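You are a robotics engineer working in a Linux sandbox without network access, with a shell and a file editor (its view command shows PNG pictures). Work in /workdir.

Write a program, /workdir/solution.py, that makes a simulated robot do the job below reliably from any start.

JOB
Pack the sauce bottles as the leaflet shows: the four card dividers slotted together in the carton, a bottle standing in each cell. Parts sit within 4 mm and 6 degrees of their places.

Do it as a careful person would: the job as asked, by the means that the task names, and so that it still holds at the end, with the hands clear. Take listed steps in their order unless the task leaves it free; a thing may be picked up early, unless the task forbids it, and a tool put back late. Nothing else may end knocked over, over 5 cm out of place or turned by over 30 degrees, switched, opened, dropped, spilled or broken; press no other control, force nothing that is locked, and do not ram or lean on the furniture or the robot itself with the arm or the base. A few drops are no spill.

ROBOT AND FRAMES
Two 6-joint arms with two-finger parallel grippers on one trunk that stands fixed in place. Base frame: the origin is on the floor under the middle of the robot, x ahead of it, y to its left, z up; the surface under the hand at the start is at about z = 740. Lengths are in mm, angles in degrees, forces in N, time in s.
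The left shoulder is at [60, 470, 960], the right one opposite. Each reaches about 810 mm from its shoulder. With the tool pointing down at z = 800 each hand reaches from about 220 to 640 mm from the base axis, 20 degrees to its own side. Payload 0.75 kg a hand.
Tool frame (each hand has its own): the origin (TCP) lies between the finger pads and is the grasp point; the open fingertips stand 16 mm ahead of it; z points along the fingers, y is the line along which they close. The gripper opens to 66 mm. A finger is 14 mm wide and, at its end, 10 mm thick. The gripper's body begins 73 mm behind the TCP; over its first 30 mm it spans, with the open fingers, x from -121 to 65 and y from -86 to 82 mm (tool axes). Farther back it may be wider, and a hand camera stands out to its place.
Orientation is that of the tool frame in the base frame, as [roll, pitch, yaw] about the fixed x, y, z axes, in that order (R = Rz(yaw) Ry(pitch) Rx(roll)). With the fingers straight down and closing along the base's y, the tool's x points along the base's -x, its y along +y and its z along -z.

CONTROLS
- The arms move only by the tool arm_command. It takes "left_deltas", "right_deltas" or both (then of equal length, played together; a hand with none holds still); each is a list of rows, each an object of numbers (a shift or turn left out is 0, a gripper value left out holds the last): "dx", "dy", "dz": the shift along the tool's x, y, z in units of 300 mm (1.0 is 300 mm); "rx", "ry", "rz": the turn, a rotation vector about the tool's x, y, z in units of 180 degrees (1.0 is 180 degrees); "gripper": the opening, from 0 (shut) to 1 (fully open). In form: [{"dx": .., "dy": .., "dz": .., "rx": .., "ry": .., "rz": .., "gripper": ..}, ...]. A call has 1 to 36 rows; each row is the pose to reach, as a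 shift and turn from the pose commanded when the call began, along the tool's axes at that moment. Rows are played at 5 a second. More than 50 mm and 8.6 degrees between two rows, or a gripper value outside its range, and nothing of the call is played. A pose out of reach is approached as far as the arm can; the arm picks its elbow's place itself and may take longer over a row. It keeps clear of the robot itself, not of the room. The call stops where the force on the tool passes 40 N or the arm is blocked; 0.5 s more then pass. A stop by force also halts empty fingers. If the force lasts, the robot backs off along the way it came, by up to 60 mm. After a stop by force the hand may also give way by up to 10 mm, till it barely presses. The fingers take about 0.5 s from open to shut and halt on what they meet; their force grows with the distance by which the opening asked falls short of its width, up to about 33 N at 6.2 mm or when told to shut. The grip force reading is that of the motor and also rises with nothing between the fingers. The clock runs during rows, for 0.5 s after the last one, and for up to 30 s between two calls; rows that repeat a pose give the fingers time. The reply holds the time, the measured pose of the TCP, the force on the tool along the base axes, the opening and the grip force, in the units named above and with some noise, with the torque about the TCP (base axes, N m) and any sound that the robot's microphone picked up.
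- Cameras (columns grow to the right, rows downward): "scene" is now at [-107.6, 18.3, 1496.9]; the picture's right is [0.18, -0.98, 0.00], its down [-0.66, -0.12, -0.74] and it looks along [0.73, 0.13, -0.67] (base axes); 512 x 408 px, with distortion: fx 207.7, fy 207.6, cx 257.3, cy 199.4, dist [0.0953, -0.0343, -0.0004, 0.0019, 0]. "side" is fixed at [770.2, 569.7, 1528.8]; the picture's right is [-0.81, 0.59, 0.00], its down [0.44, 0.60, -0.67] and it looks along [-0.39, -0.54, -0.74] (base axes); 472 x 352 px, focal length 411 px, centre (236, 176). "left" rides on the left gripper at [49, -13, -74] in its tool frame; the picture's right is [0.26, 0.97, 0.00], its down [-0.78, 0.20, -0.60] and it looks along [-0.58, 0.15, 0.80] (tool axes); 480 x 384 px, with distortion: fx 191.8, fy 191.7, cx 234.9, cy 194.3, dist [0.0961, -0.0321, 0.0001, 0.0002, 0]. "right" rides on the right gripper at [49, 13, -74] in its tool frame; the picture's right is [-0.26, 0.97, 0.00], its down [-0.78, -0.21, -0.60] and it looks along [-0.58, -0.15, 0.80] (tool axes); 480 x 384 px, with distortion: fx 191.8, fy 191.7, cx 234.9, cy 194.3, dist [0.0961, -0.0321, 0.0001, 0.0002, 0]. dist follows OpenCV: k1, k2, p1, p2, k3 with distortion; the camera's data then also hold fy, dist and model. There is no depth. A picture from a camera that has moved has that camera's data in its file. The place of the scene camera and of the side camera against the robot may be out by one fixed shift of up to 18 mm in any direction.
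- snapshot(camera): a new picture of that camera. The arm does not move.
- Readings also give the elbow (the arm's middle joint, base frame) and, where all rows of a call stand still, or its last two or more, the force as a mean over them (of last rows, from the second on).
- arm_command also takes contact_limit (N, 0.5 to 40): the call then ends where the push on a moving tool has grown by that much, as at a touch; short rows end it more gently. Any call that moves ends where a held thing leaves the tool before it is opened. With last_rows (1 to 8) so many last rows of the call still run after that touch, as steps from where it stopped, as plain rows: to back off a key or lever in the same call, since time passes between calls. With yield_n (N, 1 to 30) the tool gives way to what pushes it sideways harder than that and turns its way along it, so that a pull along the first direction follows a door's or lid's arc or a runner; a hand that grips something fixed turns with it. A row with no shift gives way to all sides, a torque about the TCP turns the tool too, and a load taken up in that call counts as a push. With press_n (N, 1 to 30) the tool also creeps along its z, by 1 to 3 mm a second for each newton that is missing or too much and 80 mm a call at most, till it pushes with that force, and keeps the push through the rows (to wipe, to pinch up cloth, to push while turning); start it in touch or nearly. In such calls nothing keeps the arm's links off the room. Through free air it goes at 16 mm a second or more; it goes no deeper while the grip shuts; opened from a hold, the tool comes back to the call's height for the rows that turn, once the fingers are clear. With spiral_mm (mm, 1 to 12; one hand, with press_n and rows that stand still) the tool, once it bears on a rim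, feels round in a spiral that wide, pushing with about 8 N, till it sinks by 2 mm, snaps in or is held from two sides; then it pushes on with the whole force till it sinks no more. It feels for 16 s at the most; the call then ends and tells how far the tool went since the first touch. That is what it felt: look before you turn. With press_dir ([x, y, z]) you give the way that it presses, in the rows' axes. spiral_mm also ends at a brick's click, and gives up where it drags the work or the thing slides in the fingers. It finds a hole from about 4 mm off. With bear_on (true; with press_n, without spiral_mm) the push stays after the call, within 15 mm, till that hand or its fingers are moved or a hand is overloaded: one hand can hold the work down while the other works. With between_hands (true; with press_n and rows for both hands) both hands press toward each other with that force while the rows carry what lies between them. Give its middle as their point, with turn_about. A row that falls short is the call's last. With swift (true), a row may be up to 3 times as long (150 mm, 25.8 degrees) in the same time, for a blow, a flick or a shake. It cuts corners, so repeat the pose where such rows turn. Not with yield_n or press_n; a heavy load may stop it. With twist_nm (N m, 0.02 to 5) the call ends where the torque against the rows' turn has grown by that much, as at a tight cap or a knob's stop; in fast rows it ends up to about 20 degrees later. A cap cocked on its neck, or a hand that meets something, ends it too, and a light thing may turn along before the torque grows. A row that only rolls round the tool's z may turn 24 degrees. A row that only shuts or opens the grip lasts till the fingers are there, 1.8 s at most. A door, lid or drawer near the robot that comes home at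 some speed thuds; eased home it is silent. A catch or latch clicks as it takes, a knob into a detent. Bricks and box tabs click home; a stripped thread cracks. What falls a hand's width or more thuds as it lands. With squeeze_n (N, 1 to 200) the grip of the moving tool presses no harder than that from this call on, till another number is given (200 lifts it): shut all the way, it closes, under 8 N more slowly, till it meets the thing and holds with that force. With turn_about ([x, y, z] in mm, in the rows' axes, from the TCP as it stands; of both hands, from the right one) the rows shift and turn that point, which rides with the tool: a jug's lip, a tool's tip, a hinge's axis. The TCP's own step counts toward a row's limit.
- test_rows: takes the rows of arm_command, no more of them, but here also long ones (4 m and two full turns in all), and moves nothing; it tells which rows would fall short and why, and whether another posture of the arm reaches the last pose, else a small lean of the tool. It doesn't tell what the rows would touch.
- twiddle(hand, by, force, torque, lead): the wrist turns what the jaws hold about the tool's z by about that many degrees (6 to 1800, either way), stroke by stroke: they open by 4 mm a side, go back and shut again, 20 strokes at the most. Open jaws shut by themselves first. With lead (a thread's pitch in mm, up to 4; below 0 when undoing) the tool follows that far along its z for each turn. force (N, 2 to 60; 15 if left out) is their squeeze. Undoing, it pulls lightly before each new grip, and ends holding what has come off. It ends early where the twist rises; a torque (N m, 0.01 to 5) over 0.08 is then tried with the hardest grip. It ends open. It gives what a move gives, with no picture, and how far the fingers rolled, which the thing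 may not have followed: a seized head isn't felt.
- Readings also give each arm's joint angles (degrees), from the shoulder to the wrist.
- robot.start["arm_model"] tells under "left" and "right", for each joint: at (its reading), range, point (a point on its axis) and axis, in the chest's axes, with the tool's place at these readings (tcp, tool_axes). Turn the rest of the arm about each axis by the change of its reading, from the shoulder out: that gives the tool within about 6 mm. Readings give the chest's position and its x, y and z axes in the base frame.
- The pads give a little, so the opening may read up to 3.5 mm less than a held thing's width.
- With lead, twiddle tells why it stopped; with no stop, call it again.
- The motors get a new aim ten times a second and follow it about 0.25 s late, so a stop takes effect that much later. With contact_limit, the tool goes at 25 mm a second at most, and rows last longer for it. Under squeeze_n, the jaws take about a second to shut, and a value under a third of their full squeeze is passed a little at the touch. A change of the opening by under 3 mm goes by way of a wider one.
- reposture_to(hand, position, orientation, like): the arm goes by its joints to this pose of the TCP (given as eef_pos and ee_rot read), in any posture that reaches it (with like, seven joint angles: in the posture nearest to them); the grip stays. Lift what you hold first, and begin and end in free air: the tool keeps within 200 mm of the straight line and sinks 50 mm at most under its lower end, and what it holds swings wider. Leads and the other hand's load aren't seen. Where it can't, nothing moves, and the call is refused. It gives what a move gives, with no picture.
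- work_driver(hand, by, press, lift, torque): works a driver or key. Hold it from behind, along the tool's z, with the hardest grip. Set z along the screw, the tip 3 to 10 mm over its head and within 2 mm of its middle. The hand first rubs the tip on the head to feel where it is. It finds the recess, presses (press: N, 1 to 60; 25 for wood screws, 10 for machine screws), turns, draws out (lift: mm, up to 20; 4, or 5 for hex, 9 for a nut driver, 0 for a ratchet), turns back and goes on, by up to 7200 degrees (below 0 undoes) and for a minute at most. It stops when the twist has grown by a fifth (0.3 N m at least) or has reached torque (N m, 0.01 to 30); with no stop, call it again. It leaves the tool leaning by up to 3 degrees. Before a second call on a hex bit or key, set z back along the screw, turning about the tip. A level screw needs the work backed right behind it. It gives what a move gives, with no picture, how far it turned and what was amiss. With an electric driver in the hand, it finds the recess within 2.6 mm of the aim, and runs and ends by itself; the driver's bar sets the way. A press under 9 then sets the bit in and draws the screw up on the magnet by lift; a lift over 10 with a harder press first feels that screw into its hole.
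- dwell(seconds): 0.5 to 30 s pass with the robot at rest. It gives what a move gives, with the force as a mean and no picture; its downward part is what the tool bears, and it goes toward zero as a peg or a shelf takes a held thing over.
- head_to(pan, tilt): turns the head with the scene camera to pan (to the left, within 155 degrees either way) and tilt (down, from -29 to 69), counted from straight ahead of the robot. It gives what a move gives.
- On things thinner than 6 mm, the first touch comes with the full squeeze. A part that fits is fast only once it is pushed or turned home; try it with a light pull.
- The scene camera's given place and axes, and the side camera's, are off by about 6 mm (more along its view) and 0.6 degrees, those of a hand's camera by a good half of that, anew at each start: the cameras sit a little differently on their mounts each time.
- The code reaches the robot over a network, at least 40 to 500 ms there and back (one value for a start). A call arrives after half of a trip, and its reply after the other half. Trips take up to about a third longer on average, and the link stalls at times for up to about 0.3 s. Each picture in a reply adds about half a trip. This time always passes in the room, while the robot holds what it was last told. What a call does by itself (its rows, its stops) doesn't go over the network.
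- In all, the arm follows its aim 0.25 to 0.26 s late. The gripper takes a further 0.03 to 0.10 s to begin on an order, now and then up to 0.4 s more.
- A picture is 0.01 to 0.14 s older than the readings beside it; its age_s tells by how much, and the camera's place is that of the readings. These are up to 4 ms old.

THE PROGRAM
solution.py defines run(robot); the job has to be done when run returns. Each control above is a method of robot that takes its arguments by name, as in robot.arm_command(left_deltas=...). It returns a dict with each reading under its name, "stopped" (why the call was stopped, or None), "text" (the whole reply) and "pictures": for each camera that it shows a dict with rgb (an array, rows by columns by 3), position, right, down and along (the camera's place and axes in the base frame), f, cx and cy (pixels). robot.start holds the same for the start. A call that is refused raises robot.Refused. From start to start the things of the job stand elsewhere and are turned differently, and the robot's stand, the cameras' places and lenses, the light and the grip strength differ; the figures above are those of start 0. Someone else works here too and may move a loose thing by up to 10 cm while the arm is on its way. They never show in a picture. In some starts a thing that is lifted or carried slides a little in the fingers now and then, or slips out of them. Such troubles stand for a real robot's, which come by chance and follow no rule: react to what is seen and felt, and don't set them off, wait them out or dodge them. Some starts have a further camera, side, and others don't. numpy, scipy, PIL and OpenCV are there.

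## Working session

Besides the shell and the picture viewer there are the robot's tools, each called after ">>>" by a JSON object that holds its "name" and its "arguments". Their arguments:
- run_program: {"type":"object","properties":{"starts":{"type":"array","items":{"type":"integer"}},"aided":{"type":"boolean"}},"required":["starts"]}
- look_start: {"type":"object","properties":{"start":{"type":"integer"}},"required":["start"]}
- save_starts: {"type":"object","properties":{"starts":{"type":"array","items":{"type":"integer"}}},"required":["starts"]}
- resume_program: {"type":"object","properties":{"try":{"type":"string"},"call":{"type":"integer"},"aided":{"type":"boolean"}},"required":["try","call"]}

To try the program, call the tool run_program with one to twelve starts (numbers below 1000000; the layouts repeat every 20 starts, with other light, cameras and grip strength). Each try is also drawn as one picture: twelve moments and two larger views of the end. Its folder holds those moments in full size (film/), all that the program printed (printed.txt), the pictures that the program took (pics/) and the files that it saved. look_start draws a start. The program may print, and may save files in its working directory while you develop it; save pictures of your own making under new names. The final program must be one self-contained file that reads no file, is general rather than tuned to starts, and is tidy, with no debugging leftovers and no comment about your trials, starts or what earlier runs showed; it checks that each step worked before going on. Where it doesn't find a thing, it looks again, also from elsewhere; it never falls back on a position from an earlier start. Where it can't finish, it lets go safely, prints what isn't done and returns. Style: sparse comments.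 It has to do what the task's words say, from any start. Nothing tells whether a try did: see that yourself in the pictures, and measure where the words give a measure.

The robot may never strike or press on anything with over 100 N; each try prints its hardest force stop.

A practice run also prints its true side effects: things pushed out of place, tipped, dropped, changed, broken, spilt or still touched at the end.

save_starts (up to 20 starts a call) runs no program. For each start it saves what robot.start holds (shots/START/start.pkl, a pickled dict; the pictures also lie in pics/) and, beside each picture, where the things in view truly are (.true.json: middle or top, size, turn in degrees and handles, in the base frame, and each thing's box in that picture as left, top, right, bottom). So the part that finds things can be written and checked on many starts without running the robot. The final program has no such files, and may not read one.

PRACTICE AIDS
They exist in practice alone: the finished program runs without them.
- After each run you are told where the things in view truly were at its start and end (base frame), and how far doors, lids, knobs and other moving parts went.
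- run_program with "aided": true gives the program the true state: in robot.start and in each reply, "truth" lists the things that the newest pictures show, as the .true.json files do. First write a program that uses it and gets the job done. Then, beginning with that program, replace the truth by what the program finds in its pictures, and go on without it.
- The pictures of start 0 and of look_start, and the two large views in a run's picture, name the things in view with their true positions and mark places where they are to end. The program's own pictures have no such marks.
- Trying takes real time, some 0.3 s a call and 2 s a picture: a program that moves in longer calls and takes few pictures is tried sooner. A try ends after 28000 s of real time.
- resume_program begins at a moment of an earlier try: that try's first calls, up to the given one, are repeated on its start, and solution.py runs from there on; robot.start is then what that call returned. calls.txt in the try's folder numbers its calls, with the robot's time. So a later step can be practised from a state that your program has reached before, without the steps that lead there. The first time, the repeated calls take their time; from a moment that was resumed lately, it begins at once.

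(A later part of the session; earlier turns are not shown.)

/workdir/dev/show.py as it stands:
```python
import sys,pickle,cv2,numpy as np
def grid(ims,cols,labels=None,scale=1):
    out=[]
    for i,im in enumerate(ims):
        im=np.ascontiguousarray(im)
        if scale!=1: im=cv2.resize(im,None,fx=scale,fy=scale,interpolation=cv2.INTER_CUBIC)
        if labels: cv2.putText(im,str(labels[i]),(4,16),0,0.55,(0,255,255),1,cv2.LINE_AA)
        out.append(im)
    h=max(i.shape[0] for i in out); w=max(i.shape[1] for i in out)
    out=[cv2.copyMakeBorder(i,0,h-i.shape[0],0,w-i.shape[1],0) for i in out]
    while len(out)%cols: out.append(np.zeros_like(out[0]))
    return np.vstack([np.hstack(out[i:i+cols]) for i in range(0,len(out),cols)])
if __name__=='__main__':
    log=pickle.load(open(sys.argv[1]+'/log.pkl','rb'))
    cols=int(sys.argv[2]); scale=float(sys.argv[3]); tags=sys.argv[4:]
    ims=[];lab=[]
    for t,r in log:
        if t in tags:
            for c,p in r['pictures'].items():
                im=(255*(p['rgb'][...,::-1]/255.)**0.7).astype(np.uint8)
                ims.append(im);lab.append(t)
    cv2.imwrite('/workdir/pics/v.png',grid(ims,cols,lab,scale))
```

```bash
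cd /workdir; cat dev/p2_vision.py
```

```text
# Colour steps across an edge, as weights on log RGB, and which of them parts two materials.
WARMER = np.array([1.0, 0.0, -1.0]) / 0.25
BRIGHTER = np.ones(3) / 3 / 0.22
REDDER = np.array([1.0, -1.0, 0.0]) / 0.3
YELLOWER = np.array([0.0, 1.0, -1.0]) / 0.35
COLD, WARM, LIT, RED, LABEL, CAP, OTHER = range(7)
STEPS = np.zeros((7, 7, 3))
for inner, outers, change in ((WARM, [COLD], WARMER), (LIT, [COLD], WARMER), (LIT, [WARM], BRIGHTER),
                              (RED, [COLD, WARM, LIT, LABEL], REDDER), (LABEL, [COLD], 2 * REDDER),
                              (CAP, [COLD, WARM, LIT, RED, LABEL], YELLOWER)):
    STEPS[inner, outers], STEPS[outers, inner] = change, -change


def lookup(image, uv):
    flat = uv.reshape(-1, 2).astype(np.float32)
    grid = np.vstack([flat, np.zeros((1024 - len(flat) % 1024, 2), np.float32)]).reshape(-1, 1024, 2)
    out = cv2.remap(image, grid, None, cv2.INTER_LINEAR, borderMode=cv2.BORDER_REPLICATE)
    return out.reshape((-1,) + image.shape[2:])[:len(flat)].reshape(uv.shape[:-1] + image.shape[2:])


class View:
    def __init__(self, picture):
        self.rgb = picture["rgb"]
        U, _, V = np.linalg.svd(np.c_[picture["right"], picture["down"], picture["along"]])
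        self.given = pose(U @ V, picture["position"])
        self.f = np.array([picture["f"], picture.get("fy", picture["f"])])
        self.c = np.array([picture["cx"], picture["cy"]])
        self.dist = np.array(picture.get("dist", np.zeros(5)), float)
        self.size = np.array(self.rgb.shape[1::-1])
        self.smooth = cv2.GaussianBlur(self.rgb.astype(np.float32), (0, 0), 0.5)
        self.log = np.log(cv2.GaussianBlur(self.smooth, (0, 0), 0.5) + 6)
        self.free = np.ones(self.rgb.shape[:2], np.uint8)

    def without_shadows(self):
        """The same view with all dark tones alike, so that only the fingers' outer edges show."""
        view = copy.copy(self)
        view.log = np.maximum(self.log, np.percentile(self.log, 90) - 0.95)
        return view

    def pix(self, X):
        depth = np.maximum(X[..., 2], 1e-3)
        x, y = X[..., 0] / depth, X[..., 1] / depth
        r2 = np.minimum(x * x + y * y, 3.0)
        k1, k2, p1, p2, k3 = self.dist
        g = 1 + r2 * (k1 + r2 * (k2 + r2 * k3))
        u = x * g + 2 * p1 * x * y + p2 * (r2 + 2 * x * x)
        v = y * g + p1 * (r2 + 2 * y * y) + 2 * p2 * x * y
        return np.stack([u, v], -1) * self.f + self.c

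    def rays(self, uv):
        K = np.array([[self.f[0], 0, self.c[0]], [0, self.f[1], self.c[1]], [0, 0, 1]])
        uv = np.asarray(uv, float).reshape(-1, 1, 2)
        xy = cv2.undistortPointsIter(uv, K, self.dist, None, None, (3, 30, 1e-6))[:, 0]
        return np.c_[xy, np.ones(len(xy))]

    def shows(self, X):
        uv = self.pix(X)
        inside = (X[..., 2] > 15) & (uv > 3).all(-1) & (uv < self.size - 4).all(-1)
        inside &= np.hypot(X[..., 0], X[..., 1]) < 1.55 * X[..., 2]
        return inside & (lookup(self.free, np.clip(uv, -1, 1e3)) > 0)

    def cover(self, X, margin):
        """Rules out the pixels in the convex hull of these camera-frame points."""
        X = X[(X[:, 2] > 10) & (norm(X[:, :2], axis=1) < 2.5 * X[:, 2])]
        if len(X) < 3:
            return
        hull = cv2.convexHull(self.pix(X).astype(np.int32))
        cv2.fillConvexPoly(self.free, hull, 0)
        cv2.polylines(self.free, [hull], True, 0, 2 * margin + 1)

    def normals(self, T, P, along, outward):
        """Picture normals of edges through P, on the side that outward points to."""
        uv = self.pix(apply(T, P))
        t = unit(self.pix(apply(T, P + along * 0.1)) - uv)
        n = np.c_[-t[:, 1], t[:, 0]]
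        rate = ((self.pix(apply(T, P + outward * 0.1)) - uv) * n).sum(1) / 0.1
        return n * np.where(rate < 0, -1, 1)[:, None], np.abs(rate)

    def slopes(self, T, P, n):
        uv = self.pix(apply(T, P))
        return np.stack([((self.pix(apply(T @ twist(e * 0.01), P)) - uv) * n).sum(1) / 0.01 for e in np.eye(6)], 1)

    def across(self, image, uv, n, offsets):
        t = np.c_[n[:, 1], -n[:, 0]]
        line = uv[:, None] + offsets[None, :, None] * n[:, None]
        return sum(lookup(image, line + k * t[:, None]) for k in (-1, 0, 1)) / 3

    def edges(self, uv, n, want, reach):
        """Offset along n, to a fraction of a pixel, and strength of the best matching edge."""
        offsets = np.arange(-reach - 2, reach + 2.01, 0.5)
        level = (self.across(self.log, uv, n, offsets) * want[:, None]).sum(2)
        colour = self.across(self.smooth, uv, n, offsets)
        step = level[:, 6:] - level[:, :-6]
        k = (step * (1 - 0.4 * (offsets[3:-3] / (reach + 1)) ** 2)).argmax(1)
        row = np.arange(len(uv))
        rise = ((colour[:, 2:] - colour[:, :-2]) * unit(colour[row, k + 6] - colour[row, k])[:, None]).sum(2)
        near = np.clip(k[:, None] + np.arange(5), 1, rise.shape[1] - 2)
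        j = near[row, rise[row[:, None], near].argmax(1)]
        a, b, c = rise[row, j - 1], rise[row, j], rise[row, j + 1]
        fine = np.clip(0.5 * (a - c) / np.minimum(a - 2 * b + c, -1e-6), -1, 1)
        return offsets[1:-1][j] + 0.5 * fine, np.clip((step[row, k] - 0.3) / 0.6, 0, 1)


def cast(bodies, rays):
    """Distance to, and material of, what each camera ray meets first."""
    depth, material = np.full(len(rays), np.inf), np.full(len(rays), COLD)
    for shape, T in bodies:
        low, high = apply(T, shape.bounds)
        i = np.nonzero(norm(np.cross(rays, low + high), axis=1) < norm(high - low))[0]
        if len(i):
            d, m = shape.cast(inv(T)[:3, 3], rays[i] @ T[:3, :3])
            material[i] = np.where(d < depth[i], m, material[i])
            depth[i] = np.minimum(d, depth[i])
    return depth, material


class Shape:
    def corners(self):
        return np.array(list(itertools.product(*self.bounds.T)))

    def outline(self, view, T, others, side=1.2):
        """Points on the edges that show, their normals in the picture and the colour steps due there."""
        bodies, eye = [(self, T)] + list(others), inv(T)[:3, 3]
        P, along = self.lines(eye)
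        X = apply(T, P)
        i = np.nonzero(view.shows(X))[0]
        i = i[cast(bodies, unit(X[i]))[0] > norm(X[i], axis=1) - self.DEEP]
        outward = unit(np.cross(P[i] - eye, along[i]))
        n, rate = view.normals(T, P[i], along[i], outward)
        step = outward @ T[:3, :3].T * (side / np.maximum(rate, 1e-3))[:, None]
        want = STEPS[cast(bodies, unit(X[i] + step))[1], cast(bodies, unit(X[i] - step))[1]]
        good = want.any(1)
        return P[i][good], n[good], want[good]


class Blocks(Shape):
    """A body of boxes (low corner, high corner, material); a LIT box is warm with a light top edge."""
    DEEP = 1.0

    def __init__(self, boxes, gap=3.0):
        self.low, self.high, self.material = (np.array(v) for v in zip(*boxes))
        self.bounds = np.array([self.low.min(0), self.high.max(0)])
        P, along = [], []
        for (low, high, material), axis in itertools.product(boxes, range(3)):
            count = int((high[axis] - low[axis] - 5) / gap) * (axis < 2 or material != COLD)
            for u, v in itertools.product((low, high), repeat=2):
                p = np.zeros((max(count, 0), 3))
                p[:, axis] = np.linspace(low[axis] + 4, high[axis] - 4, len(p))
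                p[:, (axis + 1) % 3], p[:, (axis + 2) % 3] = u[(axis + 1) % 3], v[(axis + 2) % 3]
                P.append(p)
                along.append(np.tile(np.eye(3)[axis], (len(p), 1)))
        self.P, self.along = np.vstack(P), np.vstack(along)

    def lines(self, eye):
        return self.P, self.along

    def cast(self, origin, rays):
        rays = np.where(np.abs(rays) < 1e-9, 1e-9, rays)[:, None]
        a, b = (self.low - origin) / rays, (self.high - origin) / rays
        enter, leave = np.minimum(a, b), np.maximum(a, b).min(2)
        depth = enter.max(2)
        depth = np.where((depth < leave) & (depth > 0), depth, np.inf)
        k, row = depth.argmin(1), np.arange(len(rays))
        material = self.material[k]
        return depth[row, k], np.where((material == LIT) & (enter[row, k].argmax(1) < 2), WARM, material)

    def distance(self, P):
        return norm(np.maximum(np.maximum(self.low - P[:, None], P[:, None] - self.high), 0), axis=2).min(1)


class Bottle(Shape):
    """Cones stacked along z: height, radius and the material from there up."""
    PROFILE = [(0.0, 0.0, RED), (0.1, 18.0, RED), (13.1, 19.0, LABEL), (45.7, 19.0, RED), (55.8, 18.4, RED),
               (76.0, 8.3, RED), (79.7, 8.3, CAP), (79.8, 10.8, CAP), (95.9, 10.8, CAP), (96.0, 0.0, CAP)]
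    RINGS, SIDES = (2, 3, 4, 7, 8), (2, 3, 4, 7)
    DEEP = 3.0
    bounds = np.array([[-BOTTLE_R, -BOTTLE_R, 0], [BOTTLE_R, BOTTLE_R, BOTTLE_HIGH]])

    def __init__(self):
        self.z, self.r, self.material = (np.array(v) for v in zip(*self.PROFILE))
        self.slope = np.diff(self.r) / np.diff(self.z)

    def lines(self, eye):
        P, along = [], []
        for k in self.RINGS:
            a = np.linspace(0, 2 * np.pi, int(24 + 1.5 * self.r[k]), endpoint=False)
            P.append(np.c_[self.r[k] * np.cos(a), self.r[k] * np.sin(a), 0 * a + self.z[k]])
            along.append(np.c_[-np.sin(a), np.cos(a), 0 * a])
        for k in self.SIDES:
            graze = (self.r[k] + self.slope[k] * (eye[2] - self.z[k])) / max(norm(eye[:2]), 1e-6)
            for way in (-1, 1) if abs(graze) < 0.95 else ():
                a = np.arctan2(eye[1], eye[0]) + way * np.arccos(graze)
                line = np.array([self.slope[k] * np.cos(a), self.slope[k] * np.sin(a), 1])
                rise = np.arange(2.0, self.z[k + 1] - self.z[k] - 1, 2.5)
                P.append([self.r[k] * np.cos(a), self.r[k] * np.sin(a), self.z[k]] + rise[:, None] * line)
                along.append(np.tile(unit(line), (len(rise), 1)))
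        return np.vstack(P), np.vstack(along)

    def cast(self, origin, rays):
        r, grow = self.r[:-1] + self.slope * (origin[2] - self.z[:-1]), self.slope * rays[:, 2:]
        a = (rays[:, :2] ** 2).sum(1)[:, None] - grow ** 2
        b = (rays[:, :2] @ origin[:2])[:, None] - r * grow
        square = b * b - a * (origin[:2] @ origin[:2] - r * r)
        depth = (-b - np.sqrt(np.maximum(square, 0))) / np.where(np.abs(a) < 1e-9, 1e-9, a)
        z = origin[2] + depth * rays[:, 2:]
        depth = np.where((square > 0) & (depth > 0) & (z >= self.z[:-1]) & (z <= self.z[1:]), depth, np.inf)
        return depth.min(1), self.material[depth.argmin(1)]

    def distance(self, P):
        z = np.clip(P[:, 2], 0.1, BOTTLE_HIGH - 0.1)
        return np.hypot(np.maximum(norm(P[:, :2], axis=1) - np.interp(z, self.z, self.r), 0), P[:, 2] - z)


def turned(boxes, T):
    corners = [(apply(T, low), apply(T, high), material) for low, high, material in boxes]
    return [(np.minimum(a, b), np.maximum(a, b), material) for a, b, material in corners]


def carton_boxes():
    h, i, s = BOX_HALF, BOX_HALF - BOX_WALL, PITCH / 2
    side = [((i, -h, 2), (h, h, BOX_HIGH), WARM)]
    for a, b in ((-i, -s - SLIT / 2), (-s + SLIT / 2, s - SLIT / 2), (s + SLIT / 2, i)):
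        side.append(((PAD_FACE, a, BOX_FLOOR), (i, b, PAD_TOP), COLD))
    floor = [((-i, -i, 2), (i, i, BOX_FLOOR), WARM)]
    return floor + [box for k in range(4) for box in turned(side, pose(rz(90 * k)))]


def card_boxes(slots_up):
    """A divider along x, standing on z = 0."""
    h, t, s, half = CARD_HALF, CARD_THICK / 2, PITCH / 2, CARD_HIGH / 2
    whole, cut = ((0, half), (half, CARD_HIGH))[::1 if slots_up else -1]
    boxes = [((-h, -t, whole[0]), (h, t, whole[1]), WARM if slots_up else LIT)]
    for a, b in ((-h, -s - SLIT / 2), (-s + SLIT / 2, s - SLIT / 2), (s + SLIT / 2, h)):
        boxes.append(((a, -t, cut[0]), (b, t, cut[1]), LIT if slots_up else WARM))
    return boxes


def rack_boxes():
    boxes = [((-62, -85, 0), (62, 85, RACK_FLOOR), WARM)]
    for x, y in itertools.product((-50, 50), RACK_PITCH * np.arange(-2, 3)):
        boxes.append(((x - 8, max(y - 20.5, -85), RACK_FLOOR), (x + 8, min(y + 20.5, 85), 30), WARM))
    return boxes


class Fingers:
    """The outline of both fingers in the tool frame."""
    LINES = (((7.9, 4.9, 12.7), (13.5, 15.0, -13.3), (1, 0, 0), 14),
             ((-4.8, 1.1, 12.7), (-23.7, 6.0, -43.3), (-1, 0, 0), 24),
             ((-4.0, 0.7, 16.4), (2.0, 0.7, 18.2), (0, 0, 1), 4))
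    PARTS = (((7, 1, 17), (-5, 1, 18), (7, 4, 16), (-5, 4, 17), (18, 4, -34), (18, 22, -34), (-27, 6, -52), (-27, 24, -52)),
             ((18, 4, -34), (18, 23, -34), (26, 4, -40), (26, 24, -40), (28, 5, -48), (28, 24, -48), (20, 6, -60),
              (20, 26, -60), (-27, 6, -52), (-27, 26, -52), (-20, 4, -75), (-20, 26, -75)))

    def __init__(self, gap):
        self.gap = gap

    def both(self, P):
        return [(np.add(P, [0, self.gap / 2, 0])) * [1, k, 1] for k in (-1, 1)]

    def hide(self, view, T):
        for part in self.PARTS:
            for P in self.both(part):
                view.cover(apply(T, P), 4)

    def outline(self, view, T, others):
        lines = [(np.linspace(a, b, count), unit(b - a), outward) for *ends, outward, count in self.LINES
                 for a, b in self.both(ends)]
        P = np.vstack([line[0] for line in lines])
        along, outward = (np.vstack([np.tile(line[k], (len(line[0]), 1)) for line in lines]) for k in (1, 2))
        return P, view.normals(T, P, along, outward)[0], np.tile(BRIGHTER * 0.7, (len(P), 1))


class Fit:
    """Finds a shape's pose in a picture, from a guess with covariance."""

    def __init__(self, view, shape, guess, cov, others=()):
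        self.view, self.shape, self.guess, self.others = view, shape, guess, others
        self.cov = cov + 1e-6 * np.eye(6)
        self.T, self.info, self.score, self.count = guess, np.zeros((6, 6)), 0.0, 0
        if self.search(self.cov) > 12:
            self.search(self.cov / 9)
        for reach in (3, 2, 2):
            self.polish(reach)

    def outline(self):
        P, n, want = self.shape.outline(self.view, self.T, self.others)
        return P, n, want, self.view.pix(apply(self.T, P)), self.view.slopes(self.T, P, n)

    def search(self, cov):
        P, n, want, uv, J = self.outline()
        if len(P) < 12:
            return 0
        keep = np.linspace(0, len(P) - 1, min(len(P), 220)).astype(int)
        n, want, uv, J = n[keep], want[keep], uv[keep], J[keep]
        spread = np.sqrt(np.einsum("ij,jk,ik->i", J, cov, J))
        reach = int(min(3.5 * np.percentile(spread, 85), 60))
        if reach < 3:
            return reach
        level = (self.view.across(self.view.log, uv, n, np.arange(-reach - 1.5, reach + 2)) * want[:, None]).sum(2)
        table = np.clip(level[:, 3:] - level[:, :-3], -0.3, 1)
        rng = np.random.default_rng(0)
        root, weight = np.linalg.cholesky(cov), inv(cov)
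        tries = 1.3 * rng.normal(size=(3000, 6)) @ root.T
        for scale in np.geomspace(0.5, 0.4 / reach, 8):
            soft = ndimage.gaussian_filter1d(ndimage.maximum_filter1d(table, 1 + 2 * int(scale * reach / 8)),
                                             max(0.6, scale * reach / 10))
            cell = np.clip(np.rint(tries @ J.T).astype(int) + reach, 0, 2 * reach)
            merit = soft[np.arange(len(J)), cell].mean(1) - 0.004 * np.einsum("ij,jk,ik->i", tries, weight, tries)
            best = tries[np.argsort(-merit)[:60]]
            a, b, c = best[rng.integers(0, len(best), (3, 1500))]
            tries = np.vstack([best, a + 0.4 * (b - c) * rng.random((1500, 1)) + scale * rng.normal(size=(1500, 6)) @ root.T])
        self.T = self.T @ twist(best[0])
        return reach

    def polish(self, reach):
        P, n, want, uv, J = self.outline()
        self.count = len(P)
        if len(P) < 12:
            self.score = 0.0
            return
        offset, strength = self.view.edges(uv, n, want, reach)
        drift, prior, step = untwist(inv(self.guess) @ self.T), inv(self.cov), np.zeros(6)
        trust = 1 / (0.3 + len(P) / 150)
        for width in (reach, reach * 0.6, reach * 0.4):
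            w = trust * strength / (1 + ((offset - J @ step) / width) ** 2) ** 2
            self.info = J.T @ (J * w[:, None])
            step = np.linalg.solve(self.info + prior, J.T @ (w * offset) - prior @ drift)
        self.T = self.T @ twist(step)
        slack = 0.8 + 0.35 * norm(J[:, :3], axis=1)
        self.points, self.support = P, strength * (np.abs(offset - J @ step) < slack)
        self.score = self.support.mean()




def cap_rays(view):
    """Camera rays through the middles of yellow spots, and the spots' areas."""
    red, green, blue = np.moveaxis(view.log, 2, 0)
    yellow = (green - blue > 0.6) & (red - green < 0.42) & (green > np.log(35)) & (view.free > 0)
    _, _, stats, middles = cv2.connectedComponentsWithStats(yellow.astype(np.uint8))
    return [(view.rays(uv)[0], area) for uv, area in zip(middles[1:], stats[1:, 4]) if area > 4]


def footprints(view, camera, cell=5.0):
    """Poses of the best carton-sized squares that hide the table's colour."""
    x, y = np.meshgrid(np.arange(170, 760, cell), np.arange(-450, 560, cell), indexing="ij")
    layers = []
    for height in (8, 75):
        X = apply(inv(camera), np.dstack([x, y, 0 * x + TABLE + height]))
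        red, green, blue = np.moveaxis(lookup(view.log, view.pix(X)), 2, 0)
        seen = view.shows(X)
        lit = seen & (green > np.percentile(view.log[..., 1], 90) - 1.3)
        if lit.sum() < 100:
            return []
        warmth = np.clip((red - green - np.percentile((red - green)[lit], 25) - 0.1) / 0.12, -1, 1)
        layers.append(np.where(lit, warmth, -1.0 * seen))
    solid, side = np.minimum(*layers).astype(np.float32), np.arange(-130, 131, cell)
    yaws, merit = np.arange(-45, 45, 7.5), []
    for yaw in yaws:
        edge = np.abs(np.dstack(np.meshgrid(side, side, indexing="ij")) @ rz(yaw)[:2, :2]).max(2)
        merit.append(cv2.filter2D(solid, -1, (edge < 75) / 900 - (np.abs(edge - 90) < 10) / 1200))
    merit, found = np.array(merit), []
    for _ in range(4):
        k, i, j = np.unravel_index(merit.argmax(), merit.shape)
        if merit[k, i, j] > 0.2:
            found.append(pose(rz(yaws[k]), (x[i, j], y[i, j], TABLE)))
        merit[:, np.hypot(x - x[i, j], y - y[i, j]) < 110] = 0
    return found
```

```bash
cd /workdir; cat dev/p3_world.py; cat dev/e3.py; cat dev/dbg.py
```

```text
class Trouble(Exception):
    pass


class Belief:
    """Joint Gaussian estimate of the arms' errors, the cameras' mounts and the things' places."""

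    def __init__(self):
        self.x, self.P, self.slots = np.zeros(0), np.zeros((0, 0)), {}

    def reset(self, key, spread):
        if key not in self.slots:
            self.slots[key] = np.arange(len(self.x), len(self.x) + len(spread))
            self.x, self.P = np.pad(self.x, (0, len(spread))), np.pad(self.P, (0, len(spread)))
        i = self.slots[key]
        self.x[i], self.P[i], self.P[:, i] = 0, 0, 0
        self.P[i, i] = np.square(spread)

    def loosen(self, key, spread):
        i = self.slots[key]
        self.P[i, i] += np.square(spread)

    def fade(self, key, keep, spread):
        i = self.slots[key]
        self.x[i] *= keep
        self.P[i] *= keep
        self.P[:, i] *= keep
        self.P[i, i] += (1 - keep ** 2) * np.square(spread)

    def __getitem__(self, key):
        return self.x[self.slots[key]]

    def fit(self, view, shape, function, keys, others=()):
        """Fits a shape whose pose in the camera's frame is a function of the state."""
        T = function()
        back, H = inv(T), np.zeros((6, len(self.x)))
        for i in {i for key in keys for i in self.slots[key]}:
            self.x[i] += 0.01
            H[:, i] = untwist(back @ function()) / 0.01
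            self.x[i] -= 0.01
        fit = Fit(view, shape, T, H @ self.P @ H.T, others)
        fit.function, fit.H = function, H
        return fit

    def absorb(self, fit):
        gain = self.P @ fit.H.T
        for _ in range(2):
            self.x += gain @ np.linalg.solve(fit.cov, untwist(inv(fit.function()) @ fit.T))
        self.P -= gain @ fit.info @ np.linalg.solve(np.eye(6) + fit.cov @ fit.info, gain.T)
        self.P = (self.P + self.P.T) / 2


class Thing:
    """A rigid thing that stands in the room, or rides with a holder: a hand or another thing."""

    def __init__(self, belief, shape):
        self.belief, self.shape = belief, shape
        self.holder = self.base = self.pivot = None

    def place(self, T, spread, holder=None, pivot=0.0):
        self.holder, self.base, self.pivot = holder, T @ shift(0, 0, pivot), shift(0, 0, -pivot)
        self.belief.reset(self, spread)

    def local(self):
        return self.base @ twist(self.belief[self]) @ self.pivot

    def pose(self):
        return self.holder.pose() @ self.local() if self.holder else self.local()

    def distance(self, P):
        return self.shape.distance(apply(inv(self.pose()), P))

    @property
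    def keys(self):
        return [self] + (self.holder.keys if self.holder else [])

    @property
    def at(self):
        return self.pose()[:3, 3]

    @property
    def yaw(self):
        return heading(self.pose()[:3, 0])


class Head:
    def __init__(self, robot, belief):
        self.robot, self.belief, self.keys, self.given = robot, belief, [self], None
        belief.reset(self, [12, 12, 12, 0.6, 0.6, 0.6])

    def snapshot(self):
        view = View(self.robot.snapshot(camera="scene")["pictures"]["scene"])
        self.belief.loosen(self, [1, 1, 1, 0.05, 0.05, 0.05])
        self.given = view.given
        return view

    def camera(self):
        return self.given @ twist(self.belief[self])


class Arm:
    OPEN = 66.0
    WOBBLE = np.array([1.5, 1.5, 1.5, 0.5, 0.5, 0.5])

    def __init__(self, robot, side, belief):
        self.robot, self.side, self.belief = robot, side, belief
        self.kin = Kinematics(robot.start, side)
        self.way = -self.kin.sign
        self.mount = pose(Rotation.from_euler("xyz", [-36.67, 0, 90 - 14.85 * self.way], degrees=True).as_matrix(),
                          [48.6, -12.9 * self.way, -73.9])
        self.keys = [side + name for name in (" joints", " sag", " wobble", " mount")]
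        spreads = ([0.6, 0.6, 0.9, 2, 2, 2], [0, 0.08, 0.15, 1.5, 1.5, 0], self.WOBBLE, [3, 3, 3, 0.35, 0.35, 0.35])
        for key, spread in zip(self.keys, spreads):
            belief.reset(key, spread)
        self.home = hand_pose((280, 380 * self.way, 1090), -20 * self.way)
        self.load, self.opening, self.held, self.calibrations = 0.0, self.OPEN, None, 0
        # How far each joint trails its command when it last ran backward (row 0) or forward (row 1).
        self.trail = np.array([[0.33, 1.0, 0.75, 0.3, 0.2, 0.33], [-0.33, -0.5, -0.25, -0.3, -0.35, -0.33]])
        self.q = self.command = None
        self.take(robot.start)

    def take(self, reply):
        self.gap = reply[self.side + "_finger_gap"]
        turn = Rotation.from_euler("xyz", reply[self.side + "_ee_rot"], degrees=True)
        self.set_reading(pose(turn.as_matrix(), reply[self.side + "_eef_pos"]))

    def set_reading(self, T):
        q = self.kin.inverse(self.kin.clamp(T, 605.5))
        if self.q is not None:
            self.belief.fade(self.keys[2], np.exp(-norm(q - self.q) / 60), self.WOBBLE)
        self.read, self.q = T, q

    def pose(self, q=None):
        """Where the tool truly is at these joint readings."""
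        q = self.q if q is None else q
        offset, sag, wobble = (self.belief[key] for key in self.keys[:3])
        return self.kin.forward(q + offset + sag * self.kin.weight(q, self.load)) @ twist(wobble)

    def camera_in_hand(self):
        return self.mount @ twist(self.belief[self.keys[3]])

    def camera(self):
        return self.pose() @ self.camera_in_hand()

    def calibrate(self, view):
        fit = self.belief.fit(view.without_shadows(), Fingers(self.gap), lambda: inv(self.camera_in_hand()), self.keys[3:])
        if fit.score > 0.55:
            self.belief.absorb(fit)
            self.calibrations += 1

    def snapshot(self):
        view = View(self.robot.snapshot(camera=self.side)["pictures"][self.side])
        self.set_reading(view.given @ inv(self.mount))
        self.belief.loosen(self.keys[2], self.WOBBLE / 6)
        if self.calibrations < 3 and self.gap > 28:
            self.calibrate(view)
        return view

    def reading_for(self, T):
        """The pose that is read when the tool is truly at T."""
        reading = self.kin.clamp(T)
        for _ in range(4):
            reading = self.kin.clamp(reading @ inv(self.pose(self.kin.inverse(reading))) @ T)
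        return reading

    def reposture(self, T):
        """Goes to an absolute pose, which fixes the commanded pose that later rows count from."""
        self.take(self.robot.reposture_to(hand=self.side, position=T[:3, 3].tolist(),
                                          orientation=Rotation.from_matrix(T[:3, :3]).as_euler("xyz", degrees=True).tolist()))
        self.command = T

    def send(self, poses, **options):
        steps, last = [], self.command
        for T in poses:
            move = untwist(inv(last) @ T)
            count = int(max(norm(move[:3]) / 48, norm(move[3:]) / 8.3)) + 1
            steps += [blend(last, T, (i + 1) / count) for i in range(count)]
            last = T
        while steps:
            moves = (untwist(inv(self.command) @ T) for T in steps[:36])
            values = [np.r_[move[:3] / 300, move[3:] / 180, self.opening / self.OPEN]
                      for move in itertools.takewhile(lambda move: norm(move[3:]) < 170, moves)]
            rows = [dict(zip(("dx", "dy", "dz", "rx", "ry", "rz", "gripper"), row.tolist())) for row in values]
            reply = self.robot.arm_command(**{self.side + "_deltas": rows}, **options)
            self.command, steps = steps[len(rows) - 1], steps[len(rows):]
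            self.take(reply)
            if reply["stopped"]:
                self.command = self.read.copy()
                raise Trouble("the %s arm stopped: %s" % (self.side, reply["stopped"]))

    def lag(self):
        return self.q - self.kin.inverse(self.kin.clamp(self.command, 605.5))

    def go(self, *targets, speed=60.0, opening=None, free=True):
        """Moves in straight lines, leading each joint by what its friction makes it trail."""
        self.opening = self.opening if opening is None else opening
        path, A = [], self.read
        for B in map(self.reading_for, targets):
            step = untwist(inv(A) @ B)
            count = int(max(norm(step[:3]) / speed, norm(step[3:]) / (0.3 * speed)) * 5) + 1
            shares = np.arange(1, count + 1) / count
            if speed > 70 and count > 2:
                shares = np.arange(1, count + 4) / (count + 3)
                shares = 0.4 * shares + 0.3 * (1 - np.cos(np.pi * shares))
            path += [self.kin.inverse(self.kin.clamp(blend(A, B, t))) for t in shares]
            A = B
        start, last, lag, ways, poses = self.q, self.q, self.lag(), np.zeros(6), []
        for q in path:
            moved = np.abs(q - last) > 0.04
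            ways, last = np.where(moved, np.sign(q - last), ways), np.where(moved, q, last)
            lag = np.where(ways > 0, self.trail[1], np.where(ways < 0, self.trail[0], lag))
            poses.append(self.kin.clamp(self.kin.forward(q - lag)))
        self.send(poses)
        if free:
            self.learn(ways, path[-1] - start)

    def learn(self, ways, asked):
        for j in np.nonzero(asked * ways > 0.08)[0]:
            row = int(ways[j] > 0)
            surprise = np.clip(self.lag()[j] - self.trail[row, j], -0.5, 0.5)
            self.trail[row, j] += 0.45 * surprise
            self.trail[1 - row, j] += 0.1 * surprise

    def miss(self, T, points=((0, 0, 8),)):
        """How far these tool points lie beside their places at T, and how far above."""
        offsets = apply(self.pose(), points) - apply(T, points)
        return norm(offsets[:, :2], axis=1).max(), offsets[:, 2].mean()

    def settle(self, T, within, points=((0, 0, 8),)):
        for _ in range(5):
            beside, above = self.miss(T, points)
            if beside < within and abs(above) < 2.0:
                return
            self.go(T, speed=25)
            within *= 1.12

    def grip(self, opening, **options):
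        self.opening = opening
        self.send([self.command] * 2, **options)

    def headroom(self, T):
        """How far the tool must rise from T for it and its load to pass over all things."""
        points = np.vstack([self.held.shape.corners() @ self.held.local()[:3, :3].T + self.held.local()[:3, 3]
                            if self.held else np.zeros((0, 3)), hand_points(self.opening)])
        return max(TABLE + BOX_HIGH + 22 - apply(T, points)[:, 2].min(), 0)

    def rise(self):
        now = self.pose()
        if self.headroom(now) > 4:
            self.go(shift(0, 0, min(self.headroom(now), 30)) @ now, shift(0, 0, self.headroom(now) + 1) @ now)

    def travel(self, T, opening=None):
        """Goes over all things to T, or to the lowest clear place above it."""
        self.rise()
        T = shift(0, 0, self.headroom(T)) @ T
        if norm(untwist(inv(self.pose()) @ T)) > 4 or opening not in (None, self.opening):
            self.go(T, speed=110 if self.held else 170, opening=opening)

    def park(self):
        if norm(self.pose()[:3, 3] - self.home[:3, 3]) > 40:
            self.travel(self.home)


import time
LOG = []
class Rec:
    def __init__(s, robot): s.r = robot; s.start = robot.start; s.Refused = robot.Refused; LOG.append(('start', {}, robot.start))
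    def __getattr__(s, name):
        def f(**kw):
            r = getattr(s.r, name)(**kw); LOG.append((name, kw, r))
            if r.get('stopped'): print('STOP', r['stopped'])
            return r
        return f
NP = [0]
def save(view, fits, tag):
    NP[0] += 1
    cv2.imwrite('o%02d_%s.png' % (NP[0], tag), overlay(view, fits))
def see(B, arm, view, thing, others=(), tag=''):
    f = lambda: inv(arm.camera()) @ thing.pose()
    T, H = B.linear(f, arm.keys + thing.keys())
    t0 = time.time()
    rel = [(o.shape, inv(arm.camera()) @ o.pose()) for o in others]
    fit = Fit(view, thing.shape, T, H @ B.P @ H.T, lambda T: rel)
    print('  see', tag, thing.name, 'score %.2f n %d' % (fit.score, fit.count), untwist(inv(T) @ fit.T), 'sd', np.sqrt(np.diag(inv(fit.info + inv(fit.cov)))), '%.1fs' % (time.time() - t0))
    if fit.score > .35: B.absorb(f, H, fit)
    return fit
def look(B, arm, things, tag, calib=False):
    view = arm.snapshot(); fits = []
    if calib:
        f = lambda: inv(arm.camera_in_hand())
        T, H = B.linear(f, arm.keys[3:])
        fit = Fit(view, Fingers(arm.gap), T, H @ B.P @ H.T); B.absorb(f, H, fit); fits.append(fit)
        print('mount', fit.score, B[arm.keys[3]])
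    Fingers(arm.gap).hide(view, inv(arm.camera_in_hand()))
    for t in things: fits.append(see(B, arm, view, t, [o for o in things if o is not t], tag))
    save(view, fits, tag)
def rack_boxes(cards):
    boxes = [((-62, -85, 0), (62, 85, RACK_FLOOR), WARM)]
    for x in (-50, 50):
        for a, b in ((-85, -69.5), (-65.5, -24.5), (-20.5, 20.5), (24.5, 65.5), (69.5, 85)):
            boxes.append(((x - 8, a, RACK_FLOOR), (x + 8, b, 30), WARM))
    for k in cards: boxes += turned(card_boxes(k < 2), shift(0, (k - 1.5) * 45, RACK_FLOOR))
    return boxes
def rep(arm, T, tag):
    o, a = arm.miss(T); print(tag, 'miss', o, '%.1f' % a, 'lag', arm.q - arm.aim, 'F', arm.force, 'gap', arm.gap)
def run(robot):
    try: main(Rec(robot))
    finally: pickle.dump(LOG, open('log.pkl', 'wb'))
def main(robot):
    B = Belief(); L, R = Arm(robot, 'left', B), Arm(robot, 'right', B)
    tr = {t['name']: t for t in robot.start['truth']}
    box = Thing(B, 'box', Blocks(carton_boxes())); t = tr['bottle carton']
    box.place(pose(rz(wrap(t['yaw'], 90)), t['centre'][:2] + [740]), [1, 1, 0, 0, 0, .5])
    rack = Thing(B, 'rack', Blocks(rack_boxes(range(4)))); t = tr['divider holder']
    rack.place(pose(rz(t['yaw']), t['centre'][:2] + [740]), [1, 1, 0, 0, 0, .5])
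    by = heading(box.pose()[:3, 0]); ryaw = t['yaw']
    L.go(hand_pose(box.at + [0, 60, 230], by - 90, 10), speed=150, curved=True); look(B, L, [box, rack], 'box', True)
    R.go(hand_pose(box.at + [-130, -150, 230], 45, 0), speed=150, curved=True); look(B, R, [box, rack], 'boxR', True)
    left = [0, 1, 2, 3]; inside = []
    for k in range(3):
        lean = 20
        C = rack.pose() @ shift(0, (k - 1.5) * 45, 6)
        G = hand_pose([0, 0, 72], 0, lean) @ shift(0, 0, -6)
        L.go(shift(0, 0, 70) @ C @ G, speed=150, curved=True, opening=30); rep(L, shift(0, 0, 70) @ C @ G, 'pre'); look(B, L, [rack, box], 'rack')
        C = rack.pose() @ shift(0, (k - 1.5) * 45, 6)
        L.go(shift(0, 0, 30) @ C @ G); rep(L, shift(0, 0, 30) @ C @ G, 'pre2'); look(B, L, [rack, box], 'rack')
        C = rack.pose() @ shift(0, (k - 1.5) * 45, 6)
        L.go(C @ G, speed=30); rep(L, C @ G, 'at'); L.settle(C @ G); rep(L, C @ G, 'at')
        L.grip(0); rep(L, C @ G, 'shut')
        card = Thing(B, 'card%d' % k, Blocks(card_boxes(k < 2)))
        loc = inv(L.pose()) @ C
        card.place(loc, [1.5, 1.5, 1.5, 2, 1.5, 2], L); left.remove(k); rack.shape = Blocks(rack_boxes(left))
        L.go(shift(0, 0, 40) @ C @ G, shift(0, 0, 125) @ C @ G, speed=50); rep(L, shift(0, 0, 125) @ C @ G, 'up'); look(B, L, [card, rack, box], 'held')
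        slot = pose(rz(-90), [(23, -23)[k], 0, BOX_FLOOR]) if k < 2 else pose(rz(0), [0, 23, BOX_FLOOR])
        tgt = lambda h: shift(0, 0, h) @ box.pose() @ slot @ inv(card.local())
        L.go(tgt(120), speed=120, curved=True); rep(L, tgt(120), 'over'); look(B, L, [box, card], 'over'); look(B, R, [box, card], 'overR')
        L.go(tgt(104), speed=25); L.settle(tgt(104), .8); rep(L, tgt(104), 'rim'); look(B, L, [box, card], 'rim'); look(B, R, [box, card], 'rimR')
        L.settle(tgt(104), .8)
        for h in (94, 85, 77, 68, 55, 42, 30, 18, 8, 0, -5, -10):
            L.go(tgt(h), speed=25, free=False); rep(L, tgt(h), 'h%d' % h)
            if h in (85, 42, 0): look(B, L, [box, card], 'in'); look(B, R, [box, card], 'inR')
            if L.miss(tgt(h))[0][2] < -8: break
        L.go(tgt(0), speed=25); L.grip(16)
        inside += turned(card_boxes(k < 2), slot); box.shape = Blocks(carton_boxes() + inside)
        L.go(shift(0, 0, 100) @ L.pose()); look(B, L, [box], 'done')
        print(L.trail, B[L.keys[0]], B[L.keys[1]])
    # drag the carton by its near wall
    R.go(hand_pose([300, -300, 1000], 0), speed=150, curved=True)
    W = lambda z, d=0: shift(-d, 0, 0) @ box.pose() @ hand_pose([-76.5, 0, z], -90, 0)
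    L.go(W(160), speed=150, curved=True, opening=30); L.go(W(104), speed=30); L.grip(0); rep(L, W(104), 'wall')
    for d in (10, 30, 70): L.go(W(104, d), speed=25); rep(L, W(104, d), 'drag')
    L.grip(20); L.go(W(200, 70))
import pickle
def overlay(view, fits, scale=2, gamma=.7):
    im = cv2.resize((255 * (view.rgb[..., ::-1] / 255.) ** gamma).astype(np.uint8), None, fx=scale, fy=scale, interpolation=cv2.INTER_CUBIC)
    for f in fits:
        if not hasattr(f, 'points'): continue
        uv = (view.pix(apply(f.T, f.points)) + .5) * scale - .5
        for p, w in zip(uv, f.support):
            cv2.circle(im, tuple(np.round(p * 16).astype(int).tolist()), 14, (0, 255, 0) if w > .4 else (255, 0, 255), -1, cv2.LINE_AA, 4)
    return im
np.set_printoptions(precision=2, suppress=True, linewidth=170)
```

View /workdir/start0/pics/000_scene.png

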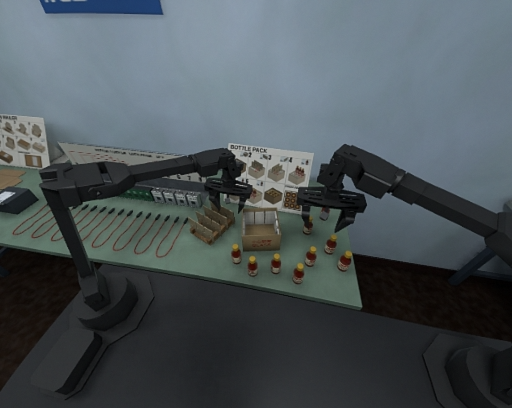

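```bash
cd /workdir; cat dev/t8.py; cat dev/t7.py | head -60; python -c "
import json
L=json.load(open('dev/layouts.json'))
for k,v in (L.items() if isinstance(L,dict) else enumerate(L)): print(k,[round(x) for x in v['box']],[round(x) for x in v['rack']],[(round(b[0]),round(b[1])) for b in v['bots']])
"; ls runs; ls runs/005_start6 | head -50
```

```text
exec(open('/workdir/dev/p1_geom.py').read()); exec(open('/workdir/dev/p2_vision.py').read()); exec(open('/workdir/dev/dbg.py').read())
import sys; sys.path.insert(0,'dev')
from show import grid
ims=[];R={'left':[],'right':[]}
for n in range(20):
  st=pickle.load(open('shots/%d/start.pkl'%n,'rb'))
  for s in ('left','right'):
    k=1 if s=='left' else -1
    mount=pose(Rotation.from_euler("xyz", [-36.67, 0, 90 - 14.85 * k], degrees=True).as_matrix(),[48.6, -12.9 * k, -73.9])
    v=View(st['pictures'][s]); f=Fit(v.without_shadows(),Fingers(st[s+'_finger_gap']),inv(mount),np.diag([3,3,3,.35,.35,.35])**2)
    R[s].append(np.r_[f.score,untwist(mount@f.T)])
    ims.append(overlay(v,[f],1)[110:290,100:380])
for s in R: print(s,np.array(R[s])[:,0]); print(np.mean(R[s],0),np.std(R[s],0))
cv2.imwrite('pics/v2.png',grid(ims,6))
exec(open('/workdir/dev/p1_geom.py').read()); exec(open('/workdir/dev/p2_vision.py').read()); exec(open('/workdir/dev/dbg.py').read())
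import sys; sys.path.insert(0,'dev')
from show import grid
log=pickle.load(open('runs/005_start6/log.pkl','rb'))
gap={'left':66,'right':66}; n=0; ims=[]
for name,kw,r in log[1:]:
    if name!='snapshot':
        gap={s:r[s+'_finger_gap'] for s in gap}; continue
    n+=1; s=kw['camera']; k=1 if s=='left' else -1
    if s=='right' and n>9: continue
    mount=pose(Rotation.from_euler("xyz", [-36.67, 0, 90 - 14.85 * k], degrees=True).as_matrix(),[48.6, -12.9 * k, -73.9])
    v=View(r['pictures'][s]); f=Fit(v.without_shadows(),Fingers(gap[s]),inv(mount),np.diag([3,3,3,.35,.35,.35])**2)
    if n<45 and (gap[s]>10): print(n,s,gap[s],'%.2f'%f.score,untwist(mount@f.T))
    if n in (1,3,5,16): ims.append(overlay(v,[f],3)[300:800,300:1150])
cv2.imwrite('pics/v.png',grid(ims,2))
0 [471, 113, 13] [481, 337, -115] [(445, -180), (331, 184), (375, -101), (379, -225), (318, 27), (291, 111), (295, -57)]
1 [461, 78, 1] [456, 341, -74] [(592, 59), (538, -169), (471, -195), (418, -70), (404, -136), (340, 205), (341, -52), (340, -126), (298, 47)]
2 [524, 9, -2] [494, 222, -104] [(479, -213), (460, -297), (378, -285), (364, -194), (708, -320), (478, -135), (315, -296), (396, -104), (569, -308)]
3 [443, 36, 7] [504, 256, -102] [(292, -114), (473, -104), (282, -36), (317, 164), (307, 98), (486, -194), (356, -248), (513, -269), (389, -117)]
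4 [371, -38, 6] [446, 187, -91] [(602, -95), (584, -199), (511, -90), (500, -205), (410, -301), (400, -208), (324, -188), (293, -363), (291, -268)]
5 [440, 128, 7] [506, 338, -106] [(629, -165), (616, 212), (605, 137), (547, -150), (524, -71), (405, -136), (341, -26), (305, 198), (305, -99)]
6 [417, 15, 11] [402, 209, -82] [(414, -162), (391, -256), (477, -340), (538, -286), (330, -359), (561, -134), (346, -155), (280, -215), (484, -191)]
7 [461, 49, 0] [438, 244, -65] [(304, -98), (346, -265), (492, -229), (284, -24), (552, -114), (298, -200), (303, 53), (578, 79), (420, -141)]
8 [477, 13, -1] [354, 216, -84] [(440, -124), (340, -197), (349, -45), (639, -312), (299, 23), (559, -144), (542, -235), (367, -290), (290, -103)]
9 [412, 97, -2] [489, 325, -99] [(587, -191), (364, -212), (487, -237), (313, -149), (286, 61), (445, -72), (576, -61), (511, -81), (567, 90)]
10 [377, 46, -1] [357, 225, -85] [(583, -124), (563, -254), (559, -27), (494, -90), (470, -194), (409, -271), (382, -141), (315, -137)]
11 [504, -94, 0] [507, 134, -103] [(344, 62), (356, -63), (427, -341), (504, -383), (619, -337), (343, -173), (522, -249), (342, -275), (627, -141)]
12 [364, 95, 1] [508, 295, -113] [(499, -150), (301, -248), (404, -65), (522, 84), (430, -168), (294, -83), (490, -9), (338, -151), (589, 10)]
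13 [454, -33, 0] [509, 223, -89] [(573, 23), (552, -342), (525, -160), (518, -262), (439, -318), (403, -167), (320, 79), (290, -225), (296, -299)]
14 [422, 57, 0] [468, 269, -59] [(562, -228), (558, 60), (539, -127), (375, -115), (313, -247), (312, -107), (296, -22), (309, 117)]
15 [402, 59, -7] [479, 285, -77] [(581, -116), (574, -236), (532, 60), (508, -221), (414, -228), (390, -86), (300, -142), (297, -213), (285, -293)]
16 [433, 84, -4] [352, 282, -100] [(555, 201), (348, -191), (551, -128), (449, -55), (347, -77), (293, 26), (566, -41), (662, -167), (281, -218)]
17 [418, -13, -5] [425, 213, -69] [(546, 23), (438, -283), (416, -133), (344, -275), (337, -149), (278, -140), (290, 3)]
18 [463, -8, -13] [421, 203, -57] [(404, -301), (621, -173), (338, -341), (526, -266), (435, -157), (603, -262), (347, -187), (526, -143), (633, -101)]
19 [436, -56, 7] [351, 137, -90] [(579, -176), (314, -346), (307, 26), (351, -197), (583, -108), (466, -323), (293, -60), (484, -243), (581, -386)]
001_start0
003_start6
004_start6
005_start6
calls.txt
film
film.png
log.pkl
o01_box.png
o02_boxR.png
o03_rack.png
o04_rack.png
o05_held.png
o06_over.png
o07_overR.png
o08_rim.png
o09_rimR.png
o10_in.png
o11_inR.png
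o12_in.png
o13_inR.png
o14_in.png
o15_inR.png
o16_done.png
o17_rack.png
o18_rack.png
o19_held.png
o20_over.png
o21_overR.png
o22_rim.png
o23_rimR.png
o24_in.png
o25_inR.png
o26_in.png
o27_inR.png
o28_in.png
o29_inR.png
o30_done.png
o31_rack.png
o32_rack.png
o33_held.png
o34_over.png
o35_overR.png
o36_rim.png
o37_rimR.png
o38_in.png
o39_inR.png
o40_in.png
o41_inR.png
o42_in.png
o43_inR.png
o44_done.png
pics
printed.txt
```

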